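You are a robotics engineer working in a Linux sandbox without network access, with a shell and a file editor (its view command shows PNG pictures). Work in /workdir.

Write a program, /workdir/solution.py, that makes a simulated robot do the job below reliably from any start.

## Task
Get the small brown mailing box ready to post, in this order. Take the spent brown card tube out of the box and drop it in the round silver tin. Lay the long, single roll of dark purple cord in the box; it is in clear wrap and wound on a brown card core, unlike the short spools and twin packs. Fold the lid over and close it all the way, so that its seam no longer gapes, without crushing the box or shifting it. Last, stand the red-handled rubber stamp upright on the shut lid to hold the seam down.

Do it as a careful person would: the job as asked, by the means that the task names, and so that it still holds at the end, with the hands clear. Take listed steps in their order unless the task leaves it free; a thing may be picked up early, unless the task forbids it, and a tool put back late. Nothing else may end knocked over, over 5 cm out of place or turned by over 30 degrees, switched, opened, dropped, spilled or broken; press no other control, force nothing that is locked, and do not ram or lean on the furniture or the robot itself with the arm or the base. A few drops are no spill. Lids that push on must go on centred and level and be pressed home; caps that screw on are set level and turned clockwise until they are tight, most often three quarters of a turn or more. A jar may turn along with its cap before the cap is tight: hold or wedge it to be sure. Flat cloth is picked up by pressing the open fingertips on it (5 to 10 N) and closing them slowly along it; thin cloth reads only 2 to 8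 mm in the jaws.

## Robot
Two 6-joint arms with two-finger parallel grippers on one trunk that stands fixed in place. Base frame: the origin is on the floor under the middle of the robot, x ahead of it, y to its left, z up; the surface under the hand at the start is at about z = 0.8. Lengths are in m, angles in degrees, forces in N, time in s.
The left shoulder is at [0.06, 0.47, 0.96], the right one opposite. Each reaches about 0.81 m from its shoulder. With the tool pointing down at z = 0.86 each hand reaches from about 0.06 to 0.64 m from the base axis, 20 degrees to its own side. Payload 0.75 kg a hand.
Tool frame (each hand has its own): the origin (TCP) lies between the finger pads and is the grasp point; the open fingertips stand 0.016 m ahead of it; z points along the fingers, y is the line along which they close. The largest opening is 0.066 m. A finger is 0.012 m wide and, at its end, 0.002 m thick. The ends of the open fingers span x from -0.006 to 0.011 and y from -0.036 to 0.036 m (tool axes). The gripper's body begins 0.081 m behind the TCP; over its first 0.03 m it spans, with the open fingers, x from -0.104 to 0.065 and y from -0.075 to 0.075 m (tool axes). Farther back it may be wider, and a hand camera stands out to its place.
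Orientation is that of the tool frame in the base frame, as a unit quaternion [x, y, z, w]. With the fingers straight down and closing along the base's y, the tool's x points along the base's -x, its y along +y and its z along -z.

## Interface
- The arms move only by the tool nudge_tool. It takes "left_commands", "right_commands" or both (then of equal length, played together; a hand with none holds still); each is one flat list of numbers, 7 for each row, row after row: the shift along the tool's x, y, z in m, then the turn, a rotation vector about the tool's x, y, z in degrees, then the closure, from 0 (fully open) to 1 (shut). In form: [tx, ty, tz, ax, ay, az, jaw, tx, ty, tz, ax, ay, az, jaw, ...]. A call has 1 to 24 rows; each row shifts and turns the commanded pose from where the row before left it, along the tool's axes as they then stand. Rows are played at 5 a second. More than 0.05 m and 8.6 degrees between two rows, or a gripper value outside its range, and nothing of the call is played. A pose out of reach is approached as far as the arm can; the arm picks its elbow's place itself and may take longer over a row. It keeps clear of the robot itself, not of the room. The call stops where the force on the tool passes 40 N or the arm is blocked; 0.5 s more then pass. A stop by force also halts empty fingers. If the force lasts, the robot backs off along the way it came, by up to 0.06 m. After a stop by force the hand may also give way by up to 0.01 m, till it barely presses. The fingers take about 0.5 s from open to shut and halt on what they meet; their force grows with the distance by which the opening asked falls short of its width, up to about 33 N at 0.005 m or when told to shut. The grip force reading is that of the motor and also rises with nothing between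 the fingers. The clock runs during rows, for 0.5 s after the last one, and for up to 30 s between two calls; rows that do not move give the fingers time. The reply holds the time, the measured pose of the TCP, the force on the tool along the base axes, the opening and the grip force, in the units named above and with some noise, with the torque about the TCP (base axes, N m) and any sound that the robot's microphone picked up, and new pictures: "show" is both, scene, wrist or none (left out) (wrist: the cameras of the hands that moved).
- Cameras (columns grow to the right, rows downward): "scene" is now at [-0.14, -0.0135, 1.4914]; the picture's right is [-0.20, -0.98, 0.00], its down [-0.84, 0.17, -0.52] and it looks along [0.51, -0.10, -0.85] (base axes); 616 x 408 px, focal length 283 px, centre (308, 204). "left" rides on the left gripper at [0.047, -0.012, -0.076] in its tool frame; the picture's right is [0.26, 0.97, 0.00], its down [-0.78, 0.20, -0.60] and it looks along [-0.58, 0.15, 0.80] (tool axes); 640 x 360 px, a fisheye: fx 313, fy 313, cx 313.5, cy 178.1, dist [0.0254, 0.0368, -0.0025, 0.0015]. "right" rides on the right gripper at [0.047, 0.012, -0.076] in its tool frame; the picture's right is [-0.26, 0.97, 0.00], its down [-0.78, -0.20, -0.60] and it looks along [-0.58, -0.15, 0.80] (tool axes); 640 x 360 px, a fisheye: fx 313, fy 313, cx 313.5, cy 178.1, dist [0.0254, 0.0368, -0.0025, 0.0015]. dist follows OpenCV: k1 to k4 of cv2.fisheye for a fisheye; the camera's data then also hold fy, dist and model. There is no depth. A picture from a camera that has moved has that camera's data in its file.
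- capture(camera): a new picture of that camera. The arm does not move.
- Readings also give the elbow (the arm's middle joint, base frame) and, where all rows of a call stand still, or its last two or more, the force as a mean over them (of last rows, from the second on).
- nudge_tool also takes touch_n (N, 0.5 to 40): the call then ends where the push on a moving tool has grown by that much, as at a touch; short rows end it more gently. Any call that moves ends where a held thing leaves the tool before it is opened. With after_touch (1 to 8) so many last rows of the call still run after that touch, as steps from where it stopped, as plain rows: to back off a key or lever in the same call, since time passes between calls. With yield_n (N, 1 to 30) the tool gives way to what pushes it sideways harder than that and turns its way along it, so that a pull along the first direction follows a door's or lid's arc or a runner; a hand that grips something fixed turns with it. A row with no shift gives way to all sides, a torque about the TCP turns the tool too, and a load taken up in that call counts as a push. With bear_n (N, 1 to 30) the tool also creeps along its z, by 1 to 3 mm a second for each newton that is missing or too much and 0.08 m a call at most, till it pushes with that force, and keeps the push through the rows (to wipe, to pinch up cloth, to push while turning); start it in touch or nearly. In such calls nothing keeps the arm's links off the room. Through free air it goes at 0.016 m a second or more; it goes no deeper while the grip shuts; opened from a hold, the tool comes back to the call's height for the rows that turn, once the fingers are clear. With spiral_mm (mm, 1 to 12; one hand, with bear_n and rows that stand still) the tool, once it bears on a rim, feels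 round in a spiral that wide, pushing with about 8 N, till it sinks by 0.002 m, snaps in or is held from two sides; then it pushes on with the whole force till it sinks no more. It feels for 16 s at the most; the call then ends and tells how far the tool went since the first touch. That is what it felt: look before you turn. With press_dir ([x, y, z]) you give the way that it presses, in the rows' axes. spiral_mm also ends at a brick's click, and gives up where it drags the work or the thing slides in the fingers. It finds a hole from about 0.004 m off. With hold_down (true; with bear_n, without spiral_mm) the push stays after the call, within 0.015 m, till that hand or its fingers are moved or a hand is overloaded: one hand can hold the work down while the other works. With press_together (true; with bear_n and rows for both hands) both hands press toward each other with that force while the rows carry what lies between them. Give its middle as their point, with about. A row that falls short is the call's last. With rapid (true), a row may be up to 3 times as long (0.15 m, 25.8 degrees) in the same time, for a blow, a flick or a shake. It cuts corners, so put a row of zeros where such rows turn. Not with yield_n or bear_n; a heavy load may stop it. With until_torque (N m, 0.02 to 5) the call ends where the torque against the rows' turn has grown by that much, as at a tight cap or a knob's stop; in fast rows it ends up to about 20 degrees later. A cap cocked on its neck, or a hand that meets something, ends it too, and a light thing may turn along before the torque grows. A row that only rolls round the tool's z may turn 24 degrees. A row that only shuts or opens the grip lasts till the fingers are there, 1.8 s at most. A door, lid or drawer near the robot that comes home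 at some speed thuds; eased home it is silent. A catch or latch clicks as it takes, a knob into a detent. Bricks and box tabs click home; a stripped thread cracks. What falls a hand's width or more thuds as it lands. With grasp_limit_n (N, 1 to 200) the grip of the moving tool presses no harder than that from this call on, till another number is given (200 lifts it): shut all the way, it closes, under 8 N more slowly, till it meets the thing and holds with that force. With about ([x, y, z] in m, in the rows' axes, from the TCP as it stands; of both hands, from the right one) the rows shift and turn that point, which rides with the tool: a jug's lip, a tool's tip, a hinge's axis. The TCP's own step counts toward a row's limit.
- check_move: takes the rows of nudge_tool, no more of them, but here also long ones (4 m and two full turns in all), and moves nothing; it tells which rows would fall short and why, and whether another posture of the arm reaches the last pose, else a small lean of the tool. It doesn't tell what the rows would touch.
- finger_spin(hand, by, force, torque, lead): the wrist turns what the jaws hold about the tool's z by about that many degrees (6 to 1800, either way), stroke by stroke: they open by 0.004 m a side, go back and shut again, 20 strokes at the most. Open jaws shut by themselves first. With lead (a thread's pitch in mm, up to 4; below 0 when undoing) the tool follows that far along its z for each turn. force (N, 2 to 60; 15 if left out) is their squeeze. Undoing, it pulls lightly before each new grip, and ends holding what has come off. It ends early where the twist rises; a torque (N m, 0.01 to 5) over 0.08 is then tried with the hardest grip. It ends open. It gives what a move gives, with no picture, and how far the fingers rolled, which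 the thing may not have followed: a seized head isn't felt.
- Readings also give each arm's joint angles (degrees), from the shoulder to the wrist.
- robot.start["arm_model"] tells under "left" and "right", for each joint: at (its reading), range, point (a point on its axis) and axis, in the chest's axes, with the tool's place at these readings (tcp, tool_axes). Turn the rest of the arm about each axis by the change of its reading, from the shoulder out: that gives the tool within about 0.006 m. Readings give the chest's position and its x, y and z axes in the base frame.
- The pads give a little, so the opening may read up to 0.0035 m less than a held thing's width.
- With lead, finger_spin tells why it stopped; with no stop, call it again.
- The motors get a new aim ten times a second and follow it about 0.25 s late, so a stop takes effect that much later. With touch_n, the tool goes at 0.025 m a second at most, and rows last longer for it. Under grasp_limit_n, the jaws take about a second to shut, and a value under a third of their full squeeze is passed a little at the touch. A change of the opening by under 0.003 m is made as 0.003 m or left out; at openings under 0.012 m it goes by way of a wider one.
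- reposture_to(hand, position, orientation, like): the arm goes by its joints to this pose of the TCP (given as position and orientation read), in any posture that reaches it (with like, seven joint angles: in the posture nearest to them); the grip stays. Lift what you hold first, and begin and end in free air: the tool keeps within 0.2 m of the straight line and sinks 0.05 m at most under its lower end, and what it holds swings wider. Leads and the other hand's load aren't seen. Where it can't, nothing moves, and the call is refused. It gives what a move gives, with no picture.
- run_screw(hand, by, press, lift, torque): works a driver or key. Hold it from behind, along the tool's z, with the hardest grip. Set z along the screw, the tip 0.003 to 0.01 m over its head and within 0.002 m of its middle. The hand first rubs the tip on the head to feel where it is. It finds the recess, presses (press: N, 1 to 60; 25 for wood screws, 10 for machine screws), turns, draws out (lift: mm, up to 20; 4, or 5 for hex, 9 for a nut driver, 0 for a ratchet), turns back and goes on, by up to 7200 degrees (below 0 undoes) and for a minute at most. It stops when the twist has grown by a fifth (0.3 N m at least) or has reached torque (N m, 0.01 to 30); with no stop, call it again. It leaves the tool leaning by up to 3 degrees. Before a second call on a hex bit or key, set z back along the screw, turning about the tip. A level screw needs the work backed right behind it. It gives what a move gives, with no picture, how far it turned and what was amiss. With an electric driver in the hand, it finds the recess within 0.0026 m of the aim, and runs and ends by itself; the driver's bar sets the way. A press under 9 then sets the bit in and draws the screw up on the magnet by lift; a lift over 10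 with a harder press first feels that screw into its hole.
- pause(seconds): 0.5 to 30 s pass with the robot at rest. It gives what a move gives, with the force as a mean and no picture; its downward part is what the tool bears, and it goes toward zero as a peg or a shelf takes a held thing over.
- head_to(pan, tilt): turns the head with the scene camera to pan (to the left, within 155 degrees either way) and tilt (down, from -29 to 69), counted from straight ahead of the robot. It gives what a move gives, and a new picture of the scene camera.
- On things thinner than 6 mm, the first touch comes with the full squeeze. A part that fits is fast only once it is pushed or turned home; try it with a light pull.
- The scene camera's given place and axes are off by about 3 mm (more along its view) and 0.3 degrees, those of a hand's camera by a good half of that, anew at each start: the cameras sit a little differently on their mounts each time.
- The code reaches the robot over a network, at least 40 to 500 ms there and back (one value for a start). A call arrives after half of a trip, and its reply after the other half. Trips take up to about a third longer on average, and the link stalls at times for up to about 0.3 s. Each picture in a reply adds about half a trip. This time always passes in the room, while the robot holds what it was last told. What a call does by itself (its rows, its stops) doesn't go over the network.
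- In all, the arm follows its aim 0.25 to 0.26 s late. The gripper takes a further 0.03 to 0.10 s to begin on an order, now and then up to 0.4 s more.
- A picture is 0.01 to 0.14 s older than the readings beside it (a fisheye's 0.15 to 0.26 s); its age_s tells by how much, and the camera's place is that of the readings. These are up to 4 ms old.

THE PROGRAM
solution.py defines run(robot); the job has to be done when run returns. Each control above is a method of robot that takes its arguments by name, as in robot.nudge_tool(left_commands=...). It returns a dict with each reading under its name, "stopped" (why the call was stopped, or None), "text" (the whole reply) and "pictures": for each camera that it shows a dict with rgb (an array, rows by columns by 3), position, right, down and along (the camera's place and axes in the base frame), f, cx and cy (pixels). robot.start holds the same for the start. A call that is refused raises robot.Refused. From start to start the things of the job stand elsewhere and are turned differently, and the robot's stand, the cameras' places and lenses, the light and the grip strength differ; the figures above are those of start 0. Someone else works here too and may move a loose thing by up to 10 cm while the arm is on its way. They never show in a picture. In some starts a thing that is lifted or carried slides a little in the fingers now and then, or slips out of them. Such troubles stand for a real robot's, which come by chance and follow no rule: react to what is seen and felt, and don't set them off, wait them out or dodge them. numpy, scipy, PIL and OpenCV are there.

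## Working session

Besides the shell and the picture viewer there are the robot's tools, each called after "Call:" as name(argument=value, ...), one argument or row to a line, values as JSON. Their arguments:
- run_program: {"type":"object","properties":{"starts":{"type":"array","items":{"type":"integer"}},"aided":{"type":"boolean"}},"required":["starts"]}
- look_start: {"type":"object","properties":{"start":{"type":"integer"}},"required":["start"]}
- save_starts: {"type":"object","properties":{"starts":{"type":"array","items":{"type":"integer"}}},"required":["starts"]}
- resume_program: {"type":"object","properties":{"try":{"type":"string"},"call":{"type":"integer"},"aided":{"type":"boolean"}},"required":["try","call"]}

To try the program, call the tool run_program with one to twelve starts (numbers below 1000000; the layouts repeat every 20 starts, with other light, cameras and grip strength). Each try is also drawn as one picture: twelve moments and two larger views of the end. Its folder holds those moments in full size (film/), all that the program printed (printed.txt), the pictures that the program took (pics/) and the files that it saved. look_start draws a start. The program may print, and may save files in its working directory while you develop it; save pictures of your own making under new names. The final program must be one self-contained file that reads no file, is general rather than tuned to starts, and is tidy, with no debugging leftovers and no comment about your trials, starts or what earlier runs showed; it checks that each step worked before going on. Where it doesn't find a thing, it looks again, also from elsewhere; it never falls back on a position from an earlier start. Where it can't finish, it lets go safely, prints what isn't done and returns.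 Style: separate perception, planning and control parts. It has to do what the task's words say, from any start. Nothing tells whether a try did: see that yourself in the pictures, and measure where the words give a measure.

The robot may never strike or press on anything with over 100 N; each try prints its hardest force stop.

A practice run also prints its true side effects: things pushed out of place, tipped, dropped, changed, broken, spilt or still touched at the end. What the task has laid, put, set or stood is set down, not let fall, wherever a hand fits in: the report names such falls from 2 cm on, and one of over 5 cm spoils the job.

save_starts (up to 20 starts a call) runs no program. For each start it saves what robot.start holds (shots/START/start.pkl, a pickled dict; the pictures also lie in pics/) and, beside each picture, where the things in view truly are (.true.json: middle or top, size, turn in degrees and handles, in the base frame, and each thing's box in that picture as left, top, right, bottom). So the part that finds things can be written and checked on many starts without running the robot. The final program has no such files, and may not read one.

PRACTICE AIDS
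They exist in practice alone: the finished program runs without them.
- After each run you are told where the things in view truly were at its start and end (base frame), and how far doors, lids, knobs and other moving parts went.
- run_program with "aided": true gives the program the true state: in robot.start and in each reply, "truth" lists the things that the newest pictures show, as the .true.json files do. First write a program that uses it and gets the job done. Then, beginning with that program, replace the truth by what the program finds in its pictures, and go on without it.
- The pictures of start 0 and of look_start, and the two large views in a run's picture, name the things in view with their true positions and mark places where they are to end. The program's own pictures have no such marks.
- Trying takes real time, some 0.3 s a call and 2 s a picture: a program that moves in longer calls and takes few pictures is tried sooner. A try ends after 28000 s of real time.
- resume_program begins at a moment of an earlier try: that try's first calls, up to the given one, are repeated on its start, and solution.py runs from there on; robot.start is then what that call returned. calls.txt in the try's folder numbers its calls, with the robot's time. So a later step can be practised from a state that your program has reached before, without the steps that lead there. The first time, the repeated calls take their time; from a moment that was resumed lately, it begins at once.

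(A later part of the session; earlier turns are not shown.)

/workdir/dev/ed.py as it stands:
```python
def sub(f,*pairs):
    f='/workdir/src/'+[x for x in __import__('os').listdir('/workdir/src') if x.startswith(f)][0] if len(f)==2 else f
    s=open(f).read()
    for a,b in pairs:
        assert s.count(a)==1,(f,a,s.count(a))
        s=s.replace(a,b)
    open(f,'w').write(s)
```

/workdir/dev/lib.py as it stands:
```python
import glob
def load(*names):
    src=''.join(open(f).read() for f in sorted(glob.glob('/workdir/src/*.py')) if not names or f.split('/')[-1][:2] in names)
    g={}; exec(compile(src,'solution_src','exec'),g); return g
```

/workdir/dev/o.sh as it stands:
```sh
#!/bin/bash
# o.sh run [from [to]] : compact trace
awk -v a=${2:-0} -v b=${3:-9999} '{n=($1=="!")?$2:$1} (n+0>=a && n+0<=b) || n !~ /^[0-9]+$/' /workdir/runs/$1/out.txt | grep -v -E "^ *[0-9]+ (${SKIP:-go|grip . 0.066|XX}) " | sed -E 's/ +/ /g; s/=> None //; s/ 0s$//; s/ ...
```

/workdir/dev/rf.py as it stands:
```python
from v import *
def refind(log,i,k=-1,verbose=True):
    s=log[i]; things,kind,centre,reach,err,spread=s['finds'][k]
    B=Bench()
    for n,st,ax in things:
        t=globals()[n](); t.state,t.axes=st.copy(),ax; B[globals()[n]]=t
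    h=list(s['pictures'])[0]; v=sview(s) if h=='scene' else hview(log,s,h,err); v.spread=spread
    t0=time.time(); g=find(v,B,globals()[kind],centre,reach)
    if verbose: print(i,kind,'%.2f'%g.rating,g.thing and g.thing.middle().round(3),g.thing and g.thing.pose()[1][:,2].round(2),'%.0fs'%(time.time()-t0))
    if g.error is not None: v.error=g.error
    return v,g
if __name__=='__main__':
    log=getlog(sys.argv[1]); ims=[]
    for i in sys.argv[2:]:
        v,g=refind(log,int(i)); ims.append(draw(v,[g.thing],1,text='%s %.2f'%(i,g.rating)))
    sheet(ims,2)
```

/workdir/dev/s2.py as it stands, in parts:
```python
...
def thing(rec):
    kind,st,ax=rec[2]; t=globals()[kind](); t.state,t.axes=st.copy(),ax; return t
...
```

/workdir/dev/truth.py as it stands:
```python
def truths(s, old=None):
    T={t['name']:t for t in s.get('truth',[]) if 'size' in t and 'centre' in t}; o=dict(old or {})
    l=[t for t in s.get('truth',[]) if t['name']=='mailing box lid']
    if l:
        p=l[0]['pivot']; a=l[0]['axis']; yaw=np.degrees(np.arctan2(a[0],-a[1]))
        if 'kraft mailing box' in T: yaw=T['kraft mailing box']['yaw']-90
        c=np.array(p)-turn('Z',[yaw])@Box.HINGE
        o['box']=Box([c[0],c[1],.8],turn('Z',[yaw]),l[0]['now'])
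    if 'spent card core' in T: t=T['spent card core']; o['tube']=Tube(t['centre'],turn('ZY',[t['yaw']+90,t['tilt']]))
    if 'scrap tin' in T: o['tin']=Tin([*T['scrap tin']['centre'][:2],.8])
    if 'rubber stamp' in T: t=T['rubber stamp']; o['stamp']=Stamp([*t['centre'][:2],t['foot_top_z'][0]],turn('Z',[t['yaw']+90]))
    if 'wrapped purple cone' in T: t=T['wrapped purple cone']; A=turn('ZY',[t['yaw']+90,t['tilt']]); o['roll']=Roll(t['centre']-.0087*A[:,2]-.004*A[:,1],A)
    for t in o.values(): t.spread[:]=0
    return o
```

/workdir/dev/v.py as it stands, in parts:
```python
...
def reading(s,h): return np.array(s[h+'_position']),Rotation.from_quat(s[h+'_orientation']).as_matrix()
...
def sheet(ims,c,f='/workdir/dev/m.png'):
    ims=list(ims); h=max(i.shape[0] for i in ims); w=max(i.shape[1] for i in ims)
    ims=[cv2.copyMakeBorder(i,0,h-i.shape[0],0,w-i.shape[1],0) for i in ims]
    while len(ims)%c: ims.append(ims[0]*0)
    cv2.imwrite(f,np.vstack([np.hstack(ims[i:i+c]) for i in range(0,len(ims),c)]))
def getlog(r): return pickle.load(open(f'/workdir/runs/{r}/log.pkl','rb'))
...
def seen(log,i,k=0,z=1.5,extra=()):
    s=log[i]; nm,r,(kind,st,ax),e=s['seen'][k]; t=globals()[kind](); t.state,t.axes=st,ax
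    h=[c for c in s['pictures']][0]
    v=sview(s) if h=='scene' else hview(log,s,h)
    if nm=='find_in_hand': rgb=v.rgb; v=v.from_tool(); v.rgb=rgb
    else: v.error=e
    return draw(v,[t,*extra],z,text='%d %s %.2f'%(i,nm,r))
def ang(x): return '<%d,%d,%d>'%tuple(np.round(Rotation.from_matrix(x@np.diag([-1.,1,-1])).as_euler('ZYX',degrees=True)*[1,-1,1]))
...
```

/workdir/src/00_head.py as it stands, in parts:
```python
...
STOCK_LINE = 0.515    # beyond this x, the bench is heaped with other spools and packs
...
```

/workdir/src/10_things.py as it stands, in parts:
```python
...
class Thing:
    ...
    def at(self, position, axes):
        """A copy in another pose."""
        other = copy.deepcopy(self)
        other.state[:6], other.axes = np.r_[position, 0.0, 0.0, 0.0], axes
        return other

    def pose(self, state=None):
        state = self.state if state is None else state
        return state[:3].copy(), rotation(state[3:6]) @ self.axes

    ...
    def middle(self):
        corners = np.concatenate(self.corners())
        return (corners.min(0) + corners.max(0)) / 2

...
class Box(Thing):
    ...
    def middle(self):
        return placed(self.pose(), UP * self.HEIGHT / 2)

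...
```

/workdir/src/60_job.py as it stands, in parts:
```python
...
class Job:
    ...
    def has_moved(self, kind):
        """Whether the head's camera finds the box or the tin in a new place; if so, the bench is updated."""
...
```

Call:
run_program(
  starts=[120,121,122,123,124,125,126,127,128,129,130,131],
)

```text
start 120: the program ran to its end; ended at 304 s after 115 calls; force stops 0; side effects: none; picture: runs/023_start120/film.png
truly, at the start (base frame, m): spent card core middle [0.39, 0.0, 0.825], turned -90.0 degrees; scrap tin top [0.449, -0.274, 0.804], turned -103.0 degrees; wrapped purple cone middle [0.444, 0.176, 0.815], turned -90.0 degrees; mailing box top [0.39, 0.0, 0.804], turned 90.0 degrees; mailing box lid middle [0.318, 0.0, 0.901], turned to 110.0 degrees (shut 0.0, open 115.0); rubber stamp middle [0.276, -0.201, 0.839], turned -111.0 degrees; mailing box top top [0.314, 0.0, 0.905], turned 90.0 degrees; kraft mailing box middle [0.39, 0.0, 0.821], turned 90.0 degrees; scrap tin middle [0.449, -0.274, 0.825], turned -103.0 degrees; bench scale tare button middle [0.544, -0.255, 0.819], slid to -0.0 (shut 0.0, open 0.002); whale-fall blue cord spool middle [0.603, 0.089, 0.922], turned -90.0 degrees; jade blue cord spool middle [0.603, 0.059, 0.922], turned -90.0 degrees; prussian blue cord spool middle [0.603, 0.118, 0.922], turned -90.0 degrees; iceland blue cord spool middle [0.603, 0.148, 0.922], turned -90.0 degrees; navy twin pack middle [0.562, -0.06, 0.814], turned -93.0 degrees; kraft sample tray middle [0.62, 0.08, 0.944], turned -90.0 degrees
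truly, at the end (base frame, m): spent card core middle [0.443, -0.274, 0.825], turned -70.0 degrees; scrap tin top [0.441, -0.275, 0.804], turned -108.0 degrees; mailing box lid middle [0.401, -0.005, 0.842], turned to -0.0 degrees (shut 0.0, open 115.0); rubber stamp middle [0.411, -0.001, 0.883], turned -95.0 degrees; mailing box top top [0.407, -0.005, 0.844], turned 91.0 degrees; sponge middle [0.32, -0.6, 0.816]; scrap tin middle [0.441, -0.275, 0.825], turned -108.0 degrees; spray bottle trigger middle [0.388, -0.807, 1.025], turned to -0.0 degrees (shut 0.0, open 20.0); wrapped ivory spool middle [0.554, 0.444, 0.814], turned 46.0 degrees; wrapped coral spool middle [0.538, 0.336, 0.814], turned 72.0 degrees; wrapped lilac spool middle [0.527, 0.292, 0.814], turned 174.0 degrees; red cord sample sachet middle [0.55, -0.565, 0.801], turned -86.0 degrees; blue cord cone middle [0.605, 0.5, 0.862], turned -90.0 degrees; blossom twin pack middle [0.585, 0.389, 0.814], turned -52.0 degrees; green cord sample sachet middle [0.54, -0.645, 0.801], turned -96.0 degrees
truly, parts that move: mailing box lid turns from 0 (shut) to 115 (open) degrees: 110 at the start, -0 to 110.6 on the way, -0 at the end; bench scale tare button slides from 0 (shut) to 2 (open) mm: -0 at the start, -0 to -0 on the way, -0 at the end; spray bottle trigger turns from 0 (shut) to 20 (open) degrees: -0 at the start, -0 to -0 on the way, -0 at the end
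! 55 stopped in row 10 (left hand): the held thing left the tool; the commanded pose is now the measured one []
! 84 None ['heard: thud']
The box is ready to post.

start 121: the program ran to its end; ended at 288 s after 82 calls; force stops 0; side effects: none; picture: runs/023_start121/film.png
truly, at the start (base frame, m): spent card core middle [0.39, 0.0, 0.825], turned -90.0 degrees; scrap tin top [0.327, -0.153, 0.804], turned 58.0 degrees; wrapped purple cone middle [0.444, 0.176, 0.815], turned -90.0 degrees; mailing box top [0.39, 0.0, 0.804], turned 90.0 degrees; mailing box lid middle [0.318, 0.0, 0.901], turned to 110.0 degrees (shut 0.0, open 115.0); rubber stamp middle [0.267, -0.297, 0.839], turned 113.0 degrees; mailing box top top [0.314, 0.0, 0.905], turned 90.0 degrees; scrap tin middle [0.327, -0.153, 0.825], turned 58.0 degrees; kraft mailing box middle [0.39, 0.0, 0.821], turned 90.0 degrees; iceland blue cord spool middle [0.603, 0.148, 0.922], turned -90.0 degrees; prussian blue cord spool middle [0.603, 0.118, 0.922], turned -90.0 degrees; whale-fall blue cord spool middle [0.603, 0.089, 0.922], turned -90.0 degrees; jade blue cord spool middle [0.603, 0.059, 0.922], turned -90.0 degrees; sea blue cord spool middle [0.632, 0.147, 0.956], turned -90.0 degrees; wave blue cord spool middle [0.632, 0.118, 0.956], turned -90.0 degrees; moonlight blue cord spool middle [0.632, 0.088, 0.956], turned -90.0 degrees
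truly, at the end (base frame, m): spent card core middle [0.325, -0.156, 0.825], turned -166.0 degrees; scrap tin top [0.327, -0.153, 0.804], turned 58.0 degrees; wrapped purple cone middle [0.391, -0.012, 0.818], turned -178.0 degrees; mailing box top [0.394, 0.001, 0.804], turned 90.0 degrees; mailing box lid middle [0.403, 0.001, 0.842], turned to -0.0 degrees (shut 0.0, open 115.0); rubber stamp middle [0.413, 0.005, 0.883], turned 128.0 degrees; mailing box top top [0.409, 0.001, 0.844], turned 90.0 degrees; sponge middle [0.32, -0.6, 0.816]; scrap tin middle [0.327, -0.153, 0.825], turned 58.0 degrees; empty bobbin middle [0.535, 0.545, 0.822], turned 110.0 degrees; empty bobbin middle [0.525, 0.59, 0.822], turned 70.0 degrees; wrapped ivory spool middle [0.554, 0.444, 0.814], turned 46.0 degrees; wrapped coral spool middle [0.538, 0.336, 0.814], turned 72.0 degrees; wrapped lilac spool middle [0.527, 0.292, 0.814], turned 174.0 degrees; red cord sample sachet middle [0.55, -0.565, 0.801], turned -86.0 degrees; blue cord cone middle [0.605, 0.5, 0.862], turned -90.0 degrees
truly, parts that move: mailing box lid turns from 0 (shut) to 115 (open) degrees: 110 at the start, -0 to 115 on the way, -0 at the end; bench scale tare button slides from 0 (shut) to 2 (open) mm: -0 at the start, -0 to -0 on the way, -0 at the end; spray bottle trigger turns from 0 (shut) to 20 (open) degrees: -0 at the start, -0 to -0 on the way, -0 at the end
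! 53 None ['heard: thud']
The box is ready to post.

start 122: the program ran to its end; ended at 235 s after 82 calls; force stops 0; side effects: none; picture: runs/023_start122/film.png
truly, at the start (base frame, m): spent card core middle [0.39, 0.0, 0.825], turned -90.0 degrees; scrap tin top [0.303, -0.207, 0.804], turned -32.0 degrees; wrapped purple cone middle [0.444, 0.176, 0.815], turned -90.0 degrees; mailing box top [0.39, 0.0, 0.804], turned 90.0 degrees; mailing box lid middle [0.318, 0.0, 0.901], turned to 110.0 degrees (shut 0.0, open 115.0); rubber stamp middle [0.41, -0.277, 0.839], turned -136.0 degrees; mailing box top top [0.314, 0.0, 0.905], turned 90.0 degrees; scrap tin middle [0.303, -0.207, 0.825], turned -32.0 degrees; kraft mailing box middle [0.39, 0.0, 0.821], turned 90.0 degrees; bench scale tare button middle [0.544, -0.255, 0.819], slid to -0.0 (shut 0.0, open 0.002); jade blue cord spool middle [0.603, 0.059, 0.922], turned -90.0 degrees; whale-fall blue cord spool middle [0.603, 0.089, 0.922], turned -90.0 degrees; prussian blue cord spool middle [0.603, 0.118, 0.922], turned -90.0 degrees; iceland blue cord spool middle [0.603, 0.148, 0.922], turned -90.0 degrees; kraft sample tray middle [0.62, 0.08, 0.944], turned -90.0 degrees; navy twin pack middle [0.562, -0.06, 0.814], turned -93.0 degrees
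truly, at the end (base frame, m): spent card core middle [0.297, -0.214, 0.825], turned -166.0 degrees; scrap tin top [0.303, -0.207, 0.804], turned -32.0 degrees; mailing box top [0.391, -0.001, 0.804], turned 90.0 degrees; mailing box lid middle [0.4, -0.001, 0.842], turned to -0.0 degrees (shut 0.0, open 115.0); rubber stamp middle [0.407, -0.001, 0.883], turned -106.0 degrees; mailing box top top [0.406, -0.001, 0.844], turned 90.0 degrees; sponge middle [0.32, -0.6, 0.816]; scrap tin middle [0.303, -0.207, 0.825], turned -32.0 degrees; spray bottle trigger middle [0.388, -0.807, 1.025], turned to -0.0 degrees (shut 0.0, open 20.0); empty bobbin middle [0.535, 0.545, 0.822], turned 110.0 degrees; empty bobbin middle [0.525, 0.59, 0.822], turned 70.0 degrees; wrapped ivory spool middle [0.554, 0.444, 0.814], turned 46.0 degrees; wrapped coral spool middle [0.538, 0.336, 0.814], turned 72.0 degrees; red cord sample sachet middle [0.55, -0.565, 0.801], turned -86.0 degrees; wrapped lilac spool middle [0.527, 0.292, 0.814], turned 174.0 degrees; blue cord cone middle [0.605, 0.5, 0.862], turned -90.0 degrees
truly, parts that move: mailing box lid turns from 0 (shut) to 115 (open) degrees: 110 at the start, -0 to 110.1 on the way, -0 at the end; bench scale tare button slides from 0 (shut) to 2 (open) mm: -0 at the start, -0 to -0 on the way, -0 at the end; spray bottle trigger turns from 0 (shut) to 20 (open) degrees: -0 at the start, -0 to -0 on the way, -0 at the end
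The box is ready to post.

start 123: the program ran to its end; ended at 275 s after 91 calls; force stops 0; side effects: none; picture: runs/023_start123/film.png
truly, at the start (base frame, m): spent card core middle [0.39, 0.0, 0.825], turned -90.0 degrees; scrap tin top [0.453, -0.295, 0.804], turned -90.0 degrees; wrapped purple cone middle [0.444, 0.176, 0.815], turned -90.0 degrees; mailing box top [0.39, 0.0, 0.804], turned 90.0 degrees; mailing box lid middle [0.318, 0.0, 0.901], turned to 110.0 degrees (shut 0.0, open 115.0); rubber stamp middle [0.333, -0.304, 0.839], turned 86.0 degrees; mailing box top top [0.314, 0.0, 0.905], turned 90.0 degrees; kraft mailing box middle [0.39, 0.0, 0.821], turned 90.0 degrees; whale-fall blue cord spool middle [0.603, 0.089, 0.922], turned -90.0 degrees; prussian blue cord spool middle [0.603, 0.118, 0.922], turned -90.0 degrees; jade blue cord spool middle [0.603, 0.059, 0.922], turned -90.0 degrees; iceland blue cord spool middle [0.603, 0.148, 0.922], turned -90.0 degrees; scrap tin middle [0.453, -0.295, 0.825], turned -90.0 degrees; kraft sample tray middle [0.62, 0.08, 0.944], turned -90.0 degrees; moonlight blue cord spool middle [0.632, 0.088, 0.956], turned -90.0 degrees; wave blue cord spool middle [0.632, 0.118, 0.956], turned -90.0 degrees
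truly, at the end (base frame, m): spent card core middle [0.441, -0.295, 0.825], turned 165.0 degrees; scrap tin top [0.453, -0.295, 0.804], turned -91.0 degrees; wrapped purple cone middle [0.394, -0.012, 0.818], turned -178.0 degrees; mailing box top [0.391, 0.0, 0.804], turned 90.0 degrees; mailing box lid middle [0.4, 0.0, 0.842], turned to -0.0 degrees (shut 0.0, open 115.0); rubber stamp middle [0.415, -0.009, 0.883], turned 117.0 degrees; mailing box top top [0.406, 0.0, 0.844], turned 90.0 degrees; sponge middle [0.32, -0.6, 0.816]; scrap tin middle [0.453, -0.295, 0.825], turned -91.0 degrees; wrapped ivory spool middle [0.554, 0.444, 0.814], turned 46.0 degrees; wrapped coral spool middle [0.538, 0.336, 0.814], turned 72.0 degrees; wrapped lilac spool middle [0.527, 0.292, 0.814], turned 174.0 degrees; red cord sample sachet middle [0.55, -0.565, 0.801], turned -86.0 degrees; blue cord cone middle [0.605, 0.5, 0.862], turned -90.0 degrees; blossom twin pack middle [0.585, 0.389, 0.814], turned -52.0 degrees; green cord sample sachet middle [0.54, -0.645, 0.801], turned -96.0 degrees
truly, parts that move: mailing box lid turns from 0 (shut) to 115 (open) degrees: 110 at the start, -0 to 110.4 on the way, -0 at the end; bench scale tare button slides from 0 (shut) to 2 (open) mm: -0 at the start, -0 to -0 on the way, -0 at the end; spray bottle trigger turns from 0 (shut) to 20 (open) degrees: -0 at the start, -0 to -0 on the way, -0 at the end
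! 56 None ['heard: thud']
The box is ready to post.

start 124: the program ran to its end; ended at 242 s after 83 calls; force stops 0; side effects: none; picture: runs/023_start124/film.png
truly, at the start (base frame, m): spent card core middle [0.39, 0.0, 0.825], turned -90.0 degrees; scrap tin top [0.445, -0.243, 0.804], turned 166.0 degrees; wrapped purple cone middle [0.444, 0.176, 0.815], turned -90.0 degrees; mailing box top [0.39, 0.0, 0.804], turned 90.0 degrees; mailing box lid middle [0.318, 0.0, 0.901], turned to 110.0 degrees (shut 0.0, open 115.0); rubber stamp middle [0.368, -0.342, 0.839], turned -89.0 degrees; mailing box top top [0.314, 0.0, 0.905], turned 90.0 degrees; kraft mailing box middle [0.39, 0.0, 0.821], turned 90.0 degrees; scrap tin middle [0.445, -0.243, 0.825], turned 166.0 degrees; jade blue cord spool middle [0.603, 0.059, 0.922], turned -90.0 degrees; whale-fall blue cord spool middle [0.603, 0.089, 0.922], turned -90.0 degrees; bench scale tare button middle [0.544, -0.255, 0.819], slid to -0.0 (shut 0.0, open 0.002); prussian blue cord spool middle [0.603, 0.118, 0.922], turned -90.0 degrees; iceland blue cord spool middle [0.603, 0.148, 0.922], turned -90.0 degrees; kraft sample tray middle [0.62, 0.08, 0.944], turned -90.0 degrees; moonlight blue cord spool middle [0.632, 0.088, 0.956], turned -90.0 degrees
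truly, at the end (base frame, m): spent card core middle [0.444, -0.244, 0.825], turned 179.0 degrees; scrap tin top [0.445, -0.243, 0.804], turned 167.0 degrees; mailing box top [0.39, 0.0, 0.804], turned 90.0 degrees; mailing box lid middle [0.399, 0.0, 0.842], turned to -0.0 degrees (shut 0.0, open 115.0); rubber stamp middle [0.409, 0.006, 0.883], turned -59.0 degrees; mailing box top top [0.405, 0.0, 0.844], turned 90.0 degrees; sponge middle [0.32, -0.6, 0.816]; scrap tin middle [0.445, -0.243, 0.825], turned 167.0 degrees; spray bottle trigger middle [0.388, -0.807, 1.025], turned to -0.0 degrees (shut 0.0, open 20.0); wrapped ivory spool middle [0.554, 0.444, 0.814], turned 46.0 degrees; wrapped coral spool middle [0.538, 0.336, 0.814], turned 72.0 degrees; red cord sample sachet middle [0.55, -0.565, 0.801], turned -86.0 degrees; wrapped lilac spool middle [0.527, 0.292, 0.814], turned 174.0 degrees; blue cord cone middle [0.605, 0.5, 0.862], turned -90.0 degrees; green cord sample sachet middle [0.54, -0.645, 0.801], turned -96.0 degrees; blossom twin pack middle [0.585, 0.389, 0.814], turned -52.0 degrees
truly, parts that move: mailing box lid turns from 0 (shut) to 115 (open) degrees: 110 at the start, -0 to 110.1 on the way, -0 at the end; bench scale tare button slides from 0 (shut) to 2 (open) mm: -0 at the start, -0 to -0 on the way, -0 at the end; spray bottle trigger turns from 0 (shut) to 20 (open) degrees: -0 at the start, -0 to -0 on the way, -0 at the end; printer power switch turns from -12 (shut) to 12 (open) degrees: -12 at the start, -12 to -12 on the way, -12 at the end
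The box is ready to post.

start 125: the program ran to its end; ended at 239 s after 81 calls; force stops 0; side effects: none; picture: runs/023_start125/film.png
truly, at the start (base frame, m): spent card core middle [0.39, 0.1, 0.825], turned -90.0 degrees; scrap tin top [0.412, -0.088, 0.804], turned -139.0 degrees; wrapped purple cone middle [0.444, 0.276, 0.815], turned -90.0 degrees; mailing box top [0.39, 0.1, 0.804], turned 90.0 degrees; mailing box lid middle [0.318, 0.1, 0.901], turned to 110.0 degrees (shut 0.0, open 115.0); rubber stamp middle [0.3, -0.183, 0.839], turned 72.0 degrees; mailing box top top [0.314, 0.1, 0.905], turned 90.0 degrees; kraft mailing box middle [0.39, 0.1, 0.821], turned 90.0 degrees; scrap tin middle [0.412, -0.088, 0.825], turned -139.0 degrees; whale-fall blue cord spool middle [0.603, 0.189, 0.922], turned -90.0 degrees; jade blue cord spool middle [0.603, 0.159, 0.922], turned -90.0 degrees; prussian blue cord spool middle [0.603, 0.218, 0.922], turned -90.0 degrees; iceland blue cord spool middle [0.603, 0.248, 0.922], turned -90.0 degrees; kraft sample tray middle [0.62, 0.18, 0.944], turned -90.0 degrees; moonlight blue cord spool middle [0.632, 0.188, 0.956], turned -90.0 degrees; wave blue cord spool middle [0.632, 0.218, 0.956], turned -90.0 degrees
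truly, at the end (base frame, m): spent card core middle [0.416, -0.091, 0.825], turned -42.0 degrees; scrap tin top [0.412, -0.088, 0.804], turned -139.0 degrees; mailing box top [0.393, 0.098, 0.804], turned 90.0 degrees; mailing box lid middle [0.403, 0.098, 0.842], turned to -0.0 degrees (shut 0.0, open 115.0); rubber stamp middle [0.414, 0.096, 0.883], turned 72.0 degrees; mailing box top top [0.408, 0.098, 0.844], turned 90.0 degrees; sponge middle [0.32, -0.5, 0.816]; spray bottle trigger middle [0.388, -0.707, 1.025], turned to -0.0 degrees (shut 0.0, open 20.0); spray bottle middle [0.42, -0.725, 0.935], turned -30.0 degrees; wrapped lilac spool middle [0.527, 0.392, 0.814], turned 174.0 degrees; wrapped coral spool middle [0.538, 0.436, 0.814], turned 72.0 degrees; red cord sample sachet middle [0.55, -0.465, 0.801], turned -86.0 degrees; green cord sample sachet middle [0.54, -0.545, 0.801], turned -96.0 degrees; wrapped ivory spool middle [0.554, 0.544, 0.814], turned 46.0 degrees; empty bobbin middle [0.535, 0.645, 0.822], turned 110.0 degrees; blossom twin pack middle [0.585, 0.489, 0.814], turned -52.0 degrees
truly, parts that move: mailing box lid turns from 0 (shut) to 115 (open) degrees: 110 at the start, -0 to 110.2 on the way, -0 at the end; bench scale tare button slides from 0 (shut) to 2 (open) mm: -0 at the start, -0 to -0 on the way, -0 at the end; spray bottle trigger turns from 0 (shut) to 20 (open) degrees: -0 at the start, -0 to -0 on the way, -0 at the end
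! 51 None ['heard: thud']
The box is ready to post.

start 126: the program ran to its end; ended at 258 s after 85 calls; force stops 0; side effects: none; picture: runs/023_start126/film.png
truly, at the start (base frame, m): spent card core middle [0.39, 0.0, 0.825], turned -90.0 degrees; scrap tin top [0.44, -0.137, 0.804], turned 20.0 degrees; wrapped purple cone middle [0.444, 0.176, 0.815], turned -90.0 degrees; mailing box top [0.39, 0.0, 0.804], turned 90.0 degrees; mailing box lid middle [0.318, 0.0, 0.901], turned to 110.0 degrees (shut 0.0, open 115.0); rubber stamp middle [0.296, -0.259, 0.839], turned -105.0 degrees; mailing box top top [0.314, 0.0, 0.905], turned 90.0 degrees; kraft mailing box middle [0.39, 0.0, 0.821], turned 90.0 degrees; scrap tin middle [0.44, -0.137, 0.825], turned 20.0 degrees; whale-fall blue cord spool middle [0.603, 0.089, 0.922], turned -90.0 degrees; prussian blue cord spool middle [0.603, 0.118, 0.922], turned -90.0 degrees; jade blue cord spool middle [0.603, 0.059, 0.922], turned -90.0 degrees; iceland blue cord spool middle [0.603, 0.148, 0.922], turned -90.0 degrees; kraft sample tray middle [0.62, 0.08, 0.944], turned -90.0 degrees; moonlight blue cord spool middle [0.632, 0.088, 0.956], turned -90.0 degrees; wave blue cord spool middle [0.632, 0.118, 0.956], turned -90.0 degrees
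truly, at the end (base frame, m): spent card core middle [0.443, -0.13, 0.825], turned -27.0 degrees; scrap tin top [0.44, -0.137, 0.804], turned 20.0 degrees; mailing box top [0.391, -0.001, 0.804], turned 90.0 degrees; mailing box lid middle [0.4, -0.001, 0.842], turned to -0.0 degrees (shut 0.0, open 115.0); rubber stamp middle [0.411, 0.002, 0.883], turned -91.0 degrees; mailing box top top [0.406, -0.001, 0.844], turned 90.0 degrees; sponge middle [0.32, -0.6, 0.816]; spray bottle trigger middle [0.388, -0.807, 1.025], turned to -0.0 degrees (shut 0.0, open 20.0); wrapped ivory spool middle [0.554, 0.444, 0.814], turned 46.0 degrees; wrapped coral spool middle [0.538, 0.336, 0.814], turned 72.0 degrees; red cord sample sachet middle [0.55, -0.565, 0.801], turned -86.0 degrees; wrapped lilac spool middle [0.527, 0.292, 0.814], turned 174.0 degrees; blue cord cone middle [0.605, 0.5, 0.862], turned -90.0 degrees; green cord sample sachet middle [0.54, -0.645, 0.801], turned -96.0 degrees; blossom twin pack middle [0.585, 0.389, 0.814], turned -52.0 degrees; scrap tin middle [0.44, -0.137, 0.825], turned 20.0 degrees
truly, parts that move: mailing box lid turns from 0 (shut) to 115 (open) degrees: 110 at the start, -0 to 110.1 on the way, -0 at the end; bench scale tare button slides from 0 (shut) to 2 (open) mm: -0 at the start, -0 to -0 on the way, -0 at the end; spray bottle trigger turns from 0 (shut) to 20 (open) degrees: -0 at the start, -0 to -0 on the way, -0 at the end
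! 58 None ['heard: thud']
The box is ready to post.

start 127: the program ran to its end; ended at 271 s after 93 calls; force stops 0; side effects: none; picture: runs/023_start127/film.png
truly, at the start (base frame, m): spent card core middle [0.39, 0.0, 0.825], turned -90.0 degrees; scrap tin top [0.407, -0.234, 0.804], turned 25.0 degrees; wrapped purple cone middle [0.444, 0.176, 0.815], turned -90.0 degrees; mailing box top [0.39, 0.0, 0.804], turned 90.0 degrees; mailing box lid middle [0.318, 0.0, 0.901], turned to 110.0 degrees (shut 0.0, open 115.0); rubber stamp middle [0.313, -0.305, 0.839], turned 134.0 degrees; mailing box top top [0.314, 0.0, 0.905], turned 90.0 degrees; scrap tin middle [0.407, -0.234, 0.825], turned 25.0 degrees; kraft mailing box middle [0.39, 0.0, 0.821], turned 90.0 degrees; bench scale tare button middle [0.544, -0.255, 0.819], slid to -0.0 (shut 0.0, open 0.002); whale-fall blue cord spool middle [0.603, 0.089, 0.922], turned -90.0 degrees; jade blue cord spool middle [0.603, 0.059, 0.922], turned -90.0 degrees; prussian blue cord spool middle [0.603, 0.118, 0.922], turned -90.0 degrees; iceland blue cord spool middle [0.603, 0.148, 0.922], turned -90.0 degrees; kraft sample tray middle [0.62, 0.08, 0.944], turned -90.0 degrees; moonlight blue cord spool middle [0.632, 0.088, 0.956], turned -90.0 degrees
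truly, at the end (base frame, m): spent card core middle [0.402, -0.238, 0.825], turned -90.0 degrees; scrap tin top [0.407, -0.234, 0.804], turned 25.0 degrees; wrapped purple cone middle [0.392, -0.003, 0.818], turned -179.0 degrees; mailing box top [0.393, 0.001, 0.804], turned 90.0 degrees; mailing box lid middle [0.402, 0.001, 0.842], turned to -0.0 degrees (shut 0.0, open 115.0); rubber stamp middle [0.415, 0.006, 0.883], turned 164.0 degrees; mailing box top top [0.408, 0.001, 0.844], turned 90.0 degrees; sponge middle [0.32, -0.6, 0.816]; scrap tin middle [0.407, -0.234, 0.825], turned 25.0 degrees; wrapped ivory spool middle [0.554, 0.443, 0.814], turned 46.0 degrees; wrapped coral spool middle [0.538, 0.336, 0.814], turned 72.0 degrees; wrapped lilac spool middle [0.527, 0.291, 0.814], turned 174.0 degrees; blue cord cone middle [0.605, 0.5, 0.862], turned -90.0 degrees; red cord sample sachet middle [0.55, -0.565, 0.801], turned -86.0 degrees; blossom twin pack middle [0.585, 0.389, 0.814], turned -52.0 degrees; bench scale tare button middle [0.544, -0.255, 0.819], slid to -0.0 (shut 0.0, open 0.002)
truly, parts that move: mailing box lid turns from 0 (shut) to 115 (open) degrees: 110 at the start, -0 to 110.4 on the way, -0 at the end; bench scale tare button slides from 0 (shut) to 2 (open) mm: -0 at the start, -0 to -0 on the way, -0 at the end; spray bottle trigger turns from 0 (shut) to 20 (open) degrees: -0 at the start, -0 to -0 on the way, -0 at the end
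! 63 None ['heard: thud']
The box is ready to post.

start 128: the program ran to its end; ended at 246 s after 84 calls; force stops 0; side effects: none; picture: runs/023_start128/film.png
truly, at the start (base frame, m): spent card core middle [0.39, 0.1, 0.825], turned -90.0 degrees; scrap tin top [0.444, -0.169, 0.804], turned 177.0 degrees; wrapped purple cone middle [0.444, 0.276, 0.815], turned -90.0 degrees; mailing box top [0.39, 0.1, 0.804], turned 90.0 degrees; mailing box lid middle [0.318, 0.1, 0.901], turned to 110.0 degrees (shut 0.0, open 115.0); rubber stamp middle [0.266, -0.222, 0.839], turned 49.0 degrees; mailing box top top [0.314, 0.1, 0.905], turned 90.0 degrees; kraft mailing box middle [0.39, 0.1, 0.821], turned 90.0 degrees; scrap tin middle [0.444, -0.169, 0.825], turned 177.0 degrees; whale-fall blue cord spool middle [0.603, 0.189, 0.922], turned -90.0 degrees; jade blue cord spool middle [0.603, 0.159, 0.922], turned -90.0 degrees; prussian blue cord spool middle [0.603, 0.218, 0.922], turned -90.0 degrees; iceland blue cord spool middle [0.603, 0.248, 0.922], turned -90.0 degrees; moonlight blue cord spool middle [0.632, 0.188, 0.956], turned -90.0 degrees; kraft sample tray middle [0.62, 0.18, 0.944], turned -90.0 degrees; wave blue cord spool middle [0.632, 0.218, 0.956], turned -90.0 degrees
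truly, at the end (base frame, m): spent card core middle [0.451, -0.164, 0.816], turned 121.0 degrees; mailing box top [0.392, 0.098, 0.804], turned 90.0 degrees; mailing box lid middle [0.402, 0.098, 0.842], turned to -0.0 degrees (shut 0.0, open 115.0); rubber stamp middle [0.411, 0.101, 0.883], turned 168.0 degrees; mailing box top top [0.407, 0.098, 0.844], turned 90.0 degrees; sponge middle [0.32, -0.5, 0.816]; spray bottle trigger middle [0.388, -0.707, 1.025], turned to -0.0 degrees (shut 0.0, open 20.0); spray bottle middle [0.42, -0.725, 0.935], turned -30.0 degrees; wrapped lilac spool middle [0.527, 0.391, 0.814], turned 174.0 degrees; wrapped coral spool middle [0.538, 0.436, 0.814], turned 72.0 degrees; red cord sample sachet middle [0.55, -0.465, 0.801], turned -86.0 degrees; green cord sample sachet middle [0.54, -0.545, 0.801], turned -96.0 degrees; wrapped ivory spool middle [0.554, 0.543, 0.814], turned 46.0 degrees; scrap tin middle [0.444, -0.169, 0.825], turned 177.0 degrees; blossom twin pack middle [0.585, 0.489, 0.814], turned -52.0 degrees; empty bobbin middle [0.535, 0.645, 0.822], turned 110.0 degrees
truly, parts that move: mailing box lid turns from 0 (shut) to 115 (open) degrees: 110 at the start, -0 to 110.3 on the way, -0 at the end; bench scale tare button slides from 0 (shut) to 2 (open) mm: -0 at the start, -0 to -0 on the way, -0 at the end; spray bottle trigger turns from 0 (shut) to 20 (open) degrees: -0 at the start, -0 to -0 on the way, -0 at the end
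The box is ready to post.

start 129: the program ran to its end; ended at 240 s after 86 calls; force stops 0; side effects: none; picture: runs/023_start129/film.png
truly, at the start (base frame, m): spent card core middle [0.39, 0.1, 0.825], turned -90.0 degrees; scrap tin top [0.448, -0.101, 0.804], turned 16.0 degrees; wrapped purple cone middle [0.444, 0.276, 0.815], turned -90.0 degrees; mailing box top [0.39, 0.1, 0.804], turned 90.0 degrees; mailing box lid middle [0.318, 0.1, 0.901], turned to 110.0 degrees (shut 0.0, open 115.0); rubber stamp middle [0.288, -0.133, 0.839], turned 130.0 degrees; mailing box top top [0.314, 0.1, 0.905], turned 90.0 degrees; scrap tin middle [0.448, -0.101, 0.825], turned 16.0 degrees; kraft mailing box middle [0.39, 0.1, 0.821], turned 90.0 degrees; jade blue cord spool middle [0.603, 0.159, 0.922], turned -90.0 degrees; whale-fall blue cord spool middle [0.603, 0.189, 0.922], turned -90.0 degrees; prussian blue cord spool middle [0.603, 0.218, 0.922], turned -90.0 degrees; moonlight blue cord spool middle [0.632, 0.188, 0.956], turned -90.0 degrees; bench scale tare button middle [0.544, -0.155, 0.819], slid to -0.0 (shut 0.0, open 0.002); iceland blue cord spool middle [0.603, 0.248, 0.922], turned -90.0 degrees; kraft sample tray middle [0.62, 0.18, 0.944], turned -90.0 degrees
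truly, at the end (base frame, m): spent card core middle [0.454, -0.095, 0.826], turned -159.0 degrees; mailing box top [0.394, 0.099, 0.804], turned 90.0 degrees; mailing box lid middle [0.403, 0.099, 0.842], turned to -0.0 degrees (shut 0.0, open 115.0); rubber stamp middle [0.414, 0.1, 0.883], turned 175.0 degrees; mailing box top top [0.409, 0.099, 0.844], turned 90.0 degrees; sponge middle [0.32, -0.5, 0.816]; spray bottle trigger middle [0.388, -0.707, 1.025], turned to -0.0 degrees (shut 0.0, open 20.0); spray bottle middle [0.42, -0.725, 0.935], turned -30.0 degrees; wrapped lilac spool middle [0.527, 0.391, 0.814], turned 174.0 degrees; wrapped coral spool middle [0.538, 0.436, 0.814], turned 72.0 degrees; red cord sample sachet middle [0.55, -0.465, 0.801], turned -86.0 degrees; green cord sample sachet middle [0.54, -0.545, 0.801], turned -96.0 degrees; wrapped ivory spool middle [0.554, 0.543, 0.814], turned 46.0 degrees; yellow cord sample sachet middle [0.55, -0.625, 0.801], turned -81.0 degrees; empty bobbin middle [0.535, 0.645, 0.822], turned 110.0 degrees; blossom twin pack middle [0.585, 0.489, 0.814], turned -52.0 degrees
truly, parts that move: mailing box lid turns from 0 (shut) to 115 (open) degrees: 110 at the start, -0 to 111 on the way, -0 at the end; bench scale tare button slides from 0 (shut) to 2 (open) mm: -0 at the start, -0 to -0 on the way, -0 at the end; spray bottle trigger turns from 0 (shut) to 20 (open) degrees: -0 at the start, -0 to -0 on the way, -0 at the end
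The box is ready to post.

start 130: the program ran to its end; ended at 228 s after 84 calls; force stops 0; side effects: none; picture: runs/023_start130/film.png
truly, at the start (base frame, m): spent card core middle [0.39, 0.1, 0.825], turned -90.0 degrees; scrap tin top [0.442, -0.182, 0.804], turned 84.0 degrees; wrapped purple cone middle [0.444, 0.276, 0.815], turned -90.0 degrees; mailing box top [0.39, 0.1, 0.804], turned 90.0 degrees; mailing box lid middle [0.318, 0.1, 0.901], turned to 110.0 degrees (shut 0.0, open 115.0); rubber stamp middle [0.381, -0.069, 0.839], turned 18.0 degrees; mailing box top top [0.314, 0.1, 0.905], turned 90.0 degrees; kraft mailing box middle [0.39, 0.1, 0.821], turned 90.0 degrees; scrap tin middle [0.442, -0.182, 0.825], turned 84.0 degrees; jade blue cord spool middle [0.603, 0.159, 0.922], turned -90.0 degrees; whale-fall blue cord spool middle [0.603, 0.189, 0.922], turned -90.0 degrees; prussian blue cord spool middle [0.603, 0.218, 0.922], turned -90.0 degrees; iceland blue cord spool middle [0.603, 0.248, 0.922], turned -90.0 degrees; moonlight blue cord spool middle [0.632, 0.188, 0.956], turned -90.0 degrees; kraft sample tray middle [0.62, 0.18, 0.944], turned -90.0 degrees; wave blue cord spool middle [0.632, 0.218, 0.956], turned -90.0 degrees
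truly, at the end (base frame, m): spent card core middle [0.448, -0.177, 0.815], turned 117.0 degrees; mailing box top [0.393, 0.098, 0.804], turned 90.0 degrees; mailing box lid middle [0.402, 0.098, 0.842], turned to -0.0 degrees (shut 0.0, open 115.0); rubber stamp middle [0.412, 0.096, 0.883], turned 33.0 degrees; mailing box top top [0.408, 0.098, 0.844], turned 90.0 degrees; sponge middle [0.32, -0.5, 0.816]; spray bottle trigger middle [0.388, -0.707, 1.025], turned to -0.0 degrees (shut 0.0, open 20.0); spray bottle middle [0.42, -0.725, 0.935], turned -30.0 degrees; wrapped lilac spool middle [0.527, 0.391, 0.814], turned 174.0 degrees; wrapped coral spool middle [0.538, 0.436, 0.814], turned 72.0 degrees; red cord sample sachet middle [0.55, -0.465, 0.801], turned -86.0 degrees; green cord sample sachet middle [0.54, -0.545, 0.801], turned -96.0 degrees; scrap tin middle [0.442, -0.182, 0.825], turned 84.0 degrees; wrapped ivory spool middle [0.554, 0.543, 0.814], turned 46.0 degrees; blossom twin pack middle [0.585, 0.489, 0.814], turned -52.0 degrees; yellow cord sample sachet middle [0.55, -0.625, 0.801], turned -81.0 degrees
truly, parts that move: mailing box lid turns from 0 (shut) to 115 (open) degrees: 110 at the start, -0 to 110.3 on the way, -0 at the end; bench scale tare button slides from 0 (shut) to 2 (open) mm: -0 at the start, -0 to -0 on the way, -0 at the end; spray bottle trigger turns from 0 (shut) to 20 (open) degrees: -0 at the start, -0 to -0 on the way, -0 at the end; printer power switch turns from -12 (shut) to 12 (open) degrees: -12 at the start, -12 to -12 on the way, -12 at the end
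The box is ready to post.

start 131: the program ran to its end; ended at 238 s after 84 calls; force stops 0; side effects: none; picture: runs/023_start131/film.png
truly, at the start (base frame, m): spent card core middle [0.39, 0.0, 0.825], turned -90.0 degrees; scrap tin top [0.374, -0.141, 0.804], turned 151.0 degrees; wrapped purple cone middle [0.444, 0.176, 0.815], turned -90.0 degrees; mailing box top [0.39, 0.0, 0.804], turned 90.0 degrees; mailing box lid middle [0.318, 0.0, 0.901], turned to 110.0 degrees (shut 0.0, open 115.0); rubber stamp middle [0.259, -0.251, 0.839], turned -40.0 degrees; mailing box top top [0.314, 0.0, 0.905], turned 90.0 degrees; scrap tin middle [0.374, -0.141, 0.825], turned 151.0 degrees; kraft mailing box middle [0.39, 0.0, 0.821], turned 90.0 degrees; whale-fall blue cord spool middle [0.603, 0.089, 0.922], turned -90.0 degrees; prussian blue cord spool middle [0.603, 0.118, 0.922], turned -90.0 degrees; jade blue cord spool middle [0.603, 0.059, 0.922], turned -90.0 degrees; iceland blue cord spool middle [0.603, 0.148, 0.922], turned -90.0 degrees; bench scale tare button middle [0.544, -0.255, 0.819], slid to -0.0 (shut 0.0, open 0.002); kraft sample tray middle [0.62, 0.08, 0.944], turned -90.0 degrees; moonlight blue cord spool middle [0.632, 0.088, 0.956], turned -90.0 degrees
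truly, at the end (base frame, m): spent card core middle [0.371, -0.148, 0.825], turned -31.0 degrees; scrap tin top [0.374, -0.141, 0.804], turned 151.0 degrees; wrapped purple cone middle [0.389, -0.012, 0.818], turned -178.0 degrees; mailing box top [0.395, 0.0, 0.804], turned 90.0 degrees; mailing box lid middle [0.404, 0.0, 0.842], turned to -0.0 degrees (shut 0.0, open 115.0); rubber stamp middle [0.259, -0.251, 0.839], turned -40.0 degrees; mailing box top top [0.41, 0.0, 0.844], turned 90.0 degrees; sponge middle [0.32, -0.6, 0.816]; wrapped ivory spool middle [0.554, 0.444, 0.814], turned 46.0 degrees; wrapped coral spool middle [0.538, 0.336, 0.814], turned 72.0 degrees; wrapped lilac spool middle [0.527, 0.292, 0.814], turned 174.0 degrees; scrap tin middle [0.374, -0.141, 0.825], turned 151.0 degrees; red cord sample sachet middle [0.55, -0.565, 0.801], turned -86.0 degrees; blue cord cone middle [0.605, 0.5, 0.862], turned -90.0 degrees; blossom twin pack middle [0.585, 0.389, 0.814], turned -52.0 degrees; bench scale tare button middle [0.544, -0.255, 0.819], slid to -0.0 (shut 0.0, open 0.002)
truly, parts that move: mailing box lid turns from 0 (shut) to 115 (open) degrees: 110 at the start, -0 to 113.8 on the way, -0 at the end; bench scale tare button slides from 0 (shut) to 2 (open) mm: -0 at the start, -0 to -0 on the way, -0 at the end; spray bottle trigger turns from 0 (shut) to 20 (open) degrees: -0 at the start, -0 to -0 on the way, -0 at the end
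Stopped: the mailing box can't be made out.
Not done: close the lid; stand the stamp on the lid.
```

```bash
cd /workdir; export SKIP='go|grip|settle|rise|feel_floor|lower|find_in_hand'; bash dev/o.sh 023_start131 44 140 | head -50; cd dev;  cat > t4.py <<'E'
from v import *
log=getlog('023_start131')
ims=[]
for i,s in enumerate(log):
    if 52<i:
        for k,x in enumerate(s.get('seen',[])):
            if x[2] and x[0]=='find': ims.append(seen(log,i,k,2)[200:600,400:900])
sheet(ims[:6],3)
E
python3 t4.py
```

```text
 45 pick L Roll ([.424 .174 .82] <1,18,0>) 0 => True
 46 travel L ([.434 .173 .844] <-87,19,-8>)
 47 travel L ([.401 -.003 .887] <-87,19,-8>)
 48 align => S(.00 Box[.3851 .0003] yaw .0 lid 109.8) d[0 2 -5] e[1.5 -.7 1.5 -2.9 1.1 3.3]
 49 find => S(.93 Box[.3862 .0005] yaw .4 lid 111.8) 1s
 49 has_moved Box => False 1s
 54 put L <-88,18,-8> => True 2s
 55 travel L ([.385 .058 .953] <-90,2,0>)
 57 align => S(.93 Box[.3854 .0006] yaw -.4 lid 113.5) d[-4 -1 2] e[.9 -1.3 1.2 -3 1.6 3.2]
 57 find => S(.84 Roll[.3717 -.0019 .8191] z[-.01 1 0]) d[-0 0 -0] e[.9 -1.3 1.2 -3 1.6 3.2] 8s
 59 travel L ([.22 .45 1.05] <0,0,0>)
 60 travel R ([.275 -.002 .928] <60,18,0>) 1s
 63 bear_down R .006 4 at [.4204 .0007 .8664] w.001 F[3 4 8]
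 65 travel R ([.385 -.13 .976] <90,20,0>)
 68 find => S(.76 Box[.3929 .008] yaw .3 lid -.8) 1s
 68 has_moved Box => True 1s
 69 travel R ([.393 -.122 .976] <90,20,0>)
 71 find => S(.77 Box[.3924 -.0001] yaw -.2 lid -.4) 1s
 71 has_moved Box => True 1s
 72 travel R ([.392 -.13 .976] <90,20,0>)
 74 find => S(.75 Box[.3923 .008] yaw .2 lid -.1) 1s
 74 has_moved Box => True 1s
 75 travel R ([.393 -.122 .976] <90,20,0>)
 77 find => S(.77 Box[.3924 -.0001] yaw -.3 lid -.3) 1s
 77 has_moved Box => True 1s
 78 travel R ([.392 -.13 .976] <90,20,0>)
 80 find => S(.75 Box[.3923 .0081] yaw .2 lid -.2) 1s
 80 has_moved Box => True 1s
 81 travel R ([.393 -.122 .976] <90,20,0>)
 83 find => S(.78 Box[.3924 -.0001] yaw -.3 lid -.3) 1s
 83 has_moved Box => True 1s
Stopped: the mailing box can't be made out.
 84 travel R ([.22 -.45 1.05] <0,0,0>)
Not done: close the lid; stand the stamp on the lid.
```

View /workdir/dev/m.png

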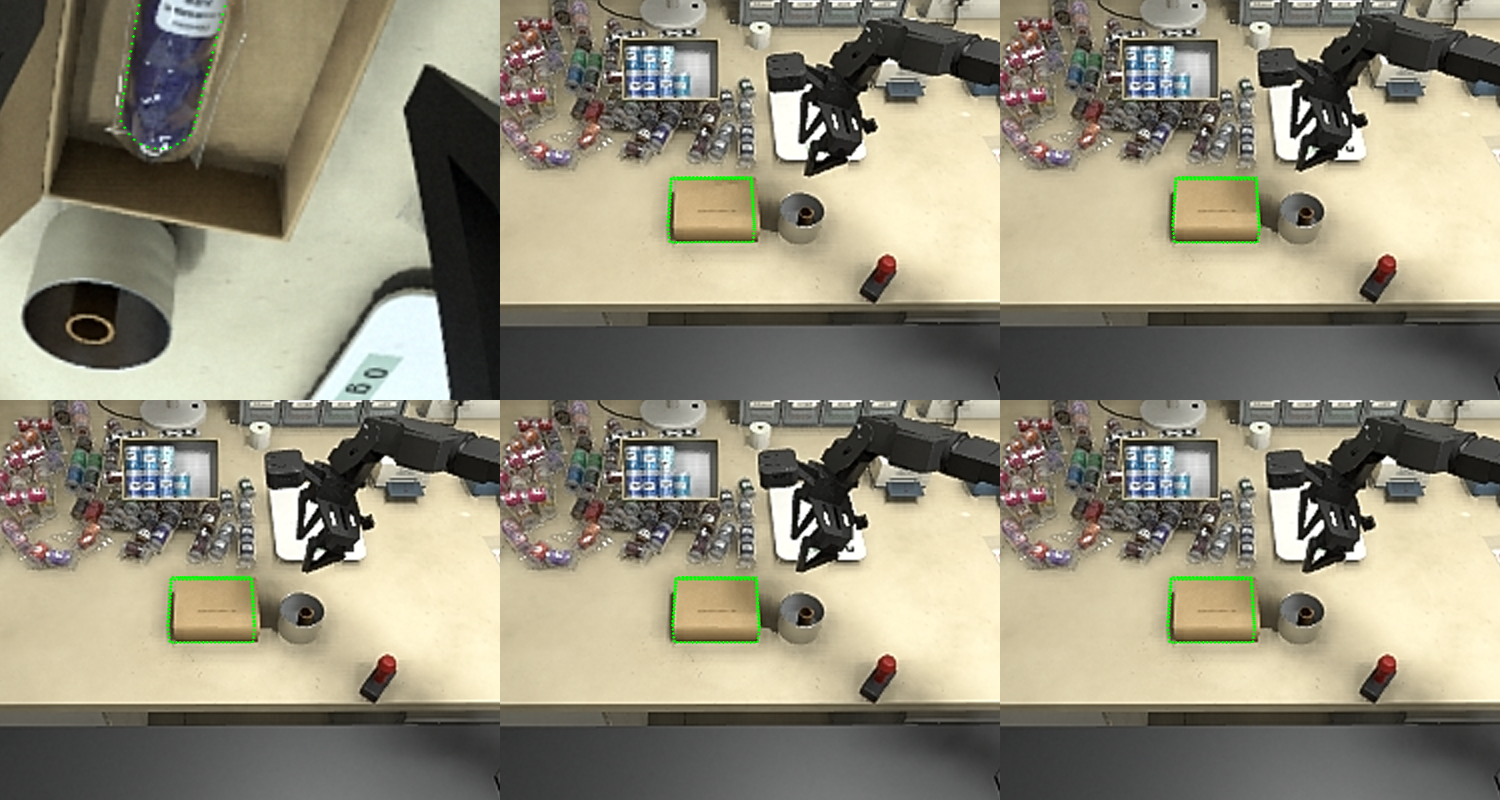

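```bash
cd /workdir/dev; python3 - <<'E'
import sys; sys.path.insert(0,'/workdir/dev')
from ed import sub
sub('30',('''    if kind in bench and not issubclass(kind, Portable):
        trials.append((thing.at(*thing.pose()), False))
''','''    settled = kind in bench and not issubclass(kind, Portable)
    if settled:
        trials.append((thing.at(*thing.pose()), False))
'''),
('''        surprise = (0.3 * np.hypot(x - centre[0], y - centre[1]) + 4 * max(0, x - STOCK_LINE)
''','''        away = np.hypot(x - centre[0], y - centre[1])
        surprise = (0.3 * away + settled * min(8 * away, 0.07) + 4 * max(0, x - STOCK_LINE)
'''))
sub('60',('''            if self.has_moved(Box):
                continue
            sighting = align''','''            if self.has_moved(Box) and np.linalg.norm((self.bench[Box].middle() - point)[:2]) > 0.02:
                continue
            sighting = align'''))
E
python3 rf.py 023_start131 68 71 74 77 80
cat > l1.py <<'E'
from v import *
import glob,os
for r in sorted(glob.glob('/workdir/runs/01[78]*')+glob.glob('/workdir/runs/02[0-2]*')):
    r=os.path.basename(r)
    try: log=getlog(r)
    except Exception: continue
    last=110
    for i,s in enumerate(log):
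        for t in s.get('truth',[]):
            if t['name']=='mailing box lid' and 'now' in t:
                if t['now']>last+1.2 and t['now']>111:
                    c=s['call'][1]; h='left' if 'left_commands' in c else 'right'
                    a,b=reading(log[i-1],h),reading(s,h)
                    print(r,i,'%.1f>%.1f'%(last,t['now']),h[0],a[0].round(3),b[0].round(3),ang(b[1]),'w%.3f'%s[h+'_width'])
                last=t['now']
E
python3 l1.py; grep -h "put left" ../runs/023*/out.txt | cut -c1-40 | tr '\n' ';'
```

```text
68 Box 0.69 [0.393 0.008 0.821] [-0.  0.  1.] 0s
71 Box 0.76 [0.392 0.008 0.821] [-0. -0.  1.] 0s
74 Box 0.69 [0.392 0.008 0.821] [-0. -0.  1.] 0s
77 Box 0.76 [0.392 0.008 0.821] [-0. -0.  1.] 0s
80 Box 0.68 [0.392 0.008 0.821] [-0. -0.  1.] 0s
018_start46 73 109.6>115.0 l [0.425 0.246 0.835] [0.427 0.246 0.829] <3,11,0> w0.034
018_start46 102 109.1>115.0 l [0.277 0.443 0.838] [0.276 0.444 0.836] <-3,19,17> w0.050
020_start41 43 110.4>115.0 l [ 0.389 -0.026  0.87 ] [ 0.398 -0.024  0.862] <179,-24,-1> w0.066
020_start46 41 111.3>115.0 l [ 0.406 -0.025  0.848] [ 0.406 -0.032  0.828] <-78,18,1> w0.066
022_start62 114 110.1>114.4 l [ 0.384 -0.003  0.823] [ 0.383 -0.004  0.823] <-91,16,-7> w0.049
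  77 put left <-86,18,-8> => True 1s;  45 put left <-87,18,-8> => True 2s;  47 put left <-88,18,-8> => True 2s;  48 put left <-87,18,-8> => True 2s;  47 put left <-87,18,-8> => True 2s;  23 put left <-60,34,0> => True 2s;  44 put left <-86,9,-16> => True 2s;  77 put left <-75,42,0> => True 3s;  51 put left <-87,18,-8> => True 2s;  55 put left <-87,18,-8> => True 2s;  46 put left <-87,10,-16> => True 2s;  80 put left <45,50,0> => True 3s;  46 put left <-90,-6,-8> => True 2s;  82 put left <-45,34,0> => True 4s;  48 put left <-86,10,-16> => True 2s;  80 put left <-45,27,0> => True 2s;  54 put left <-88,18,-8> => True 2s;
```

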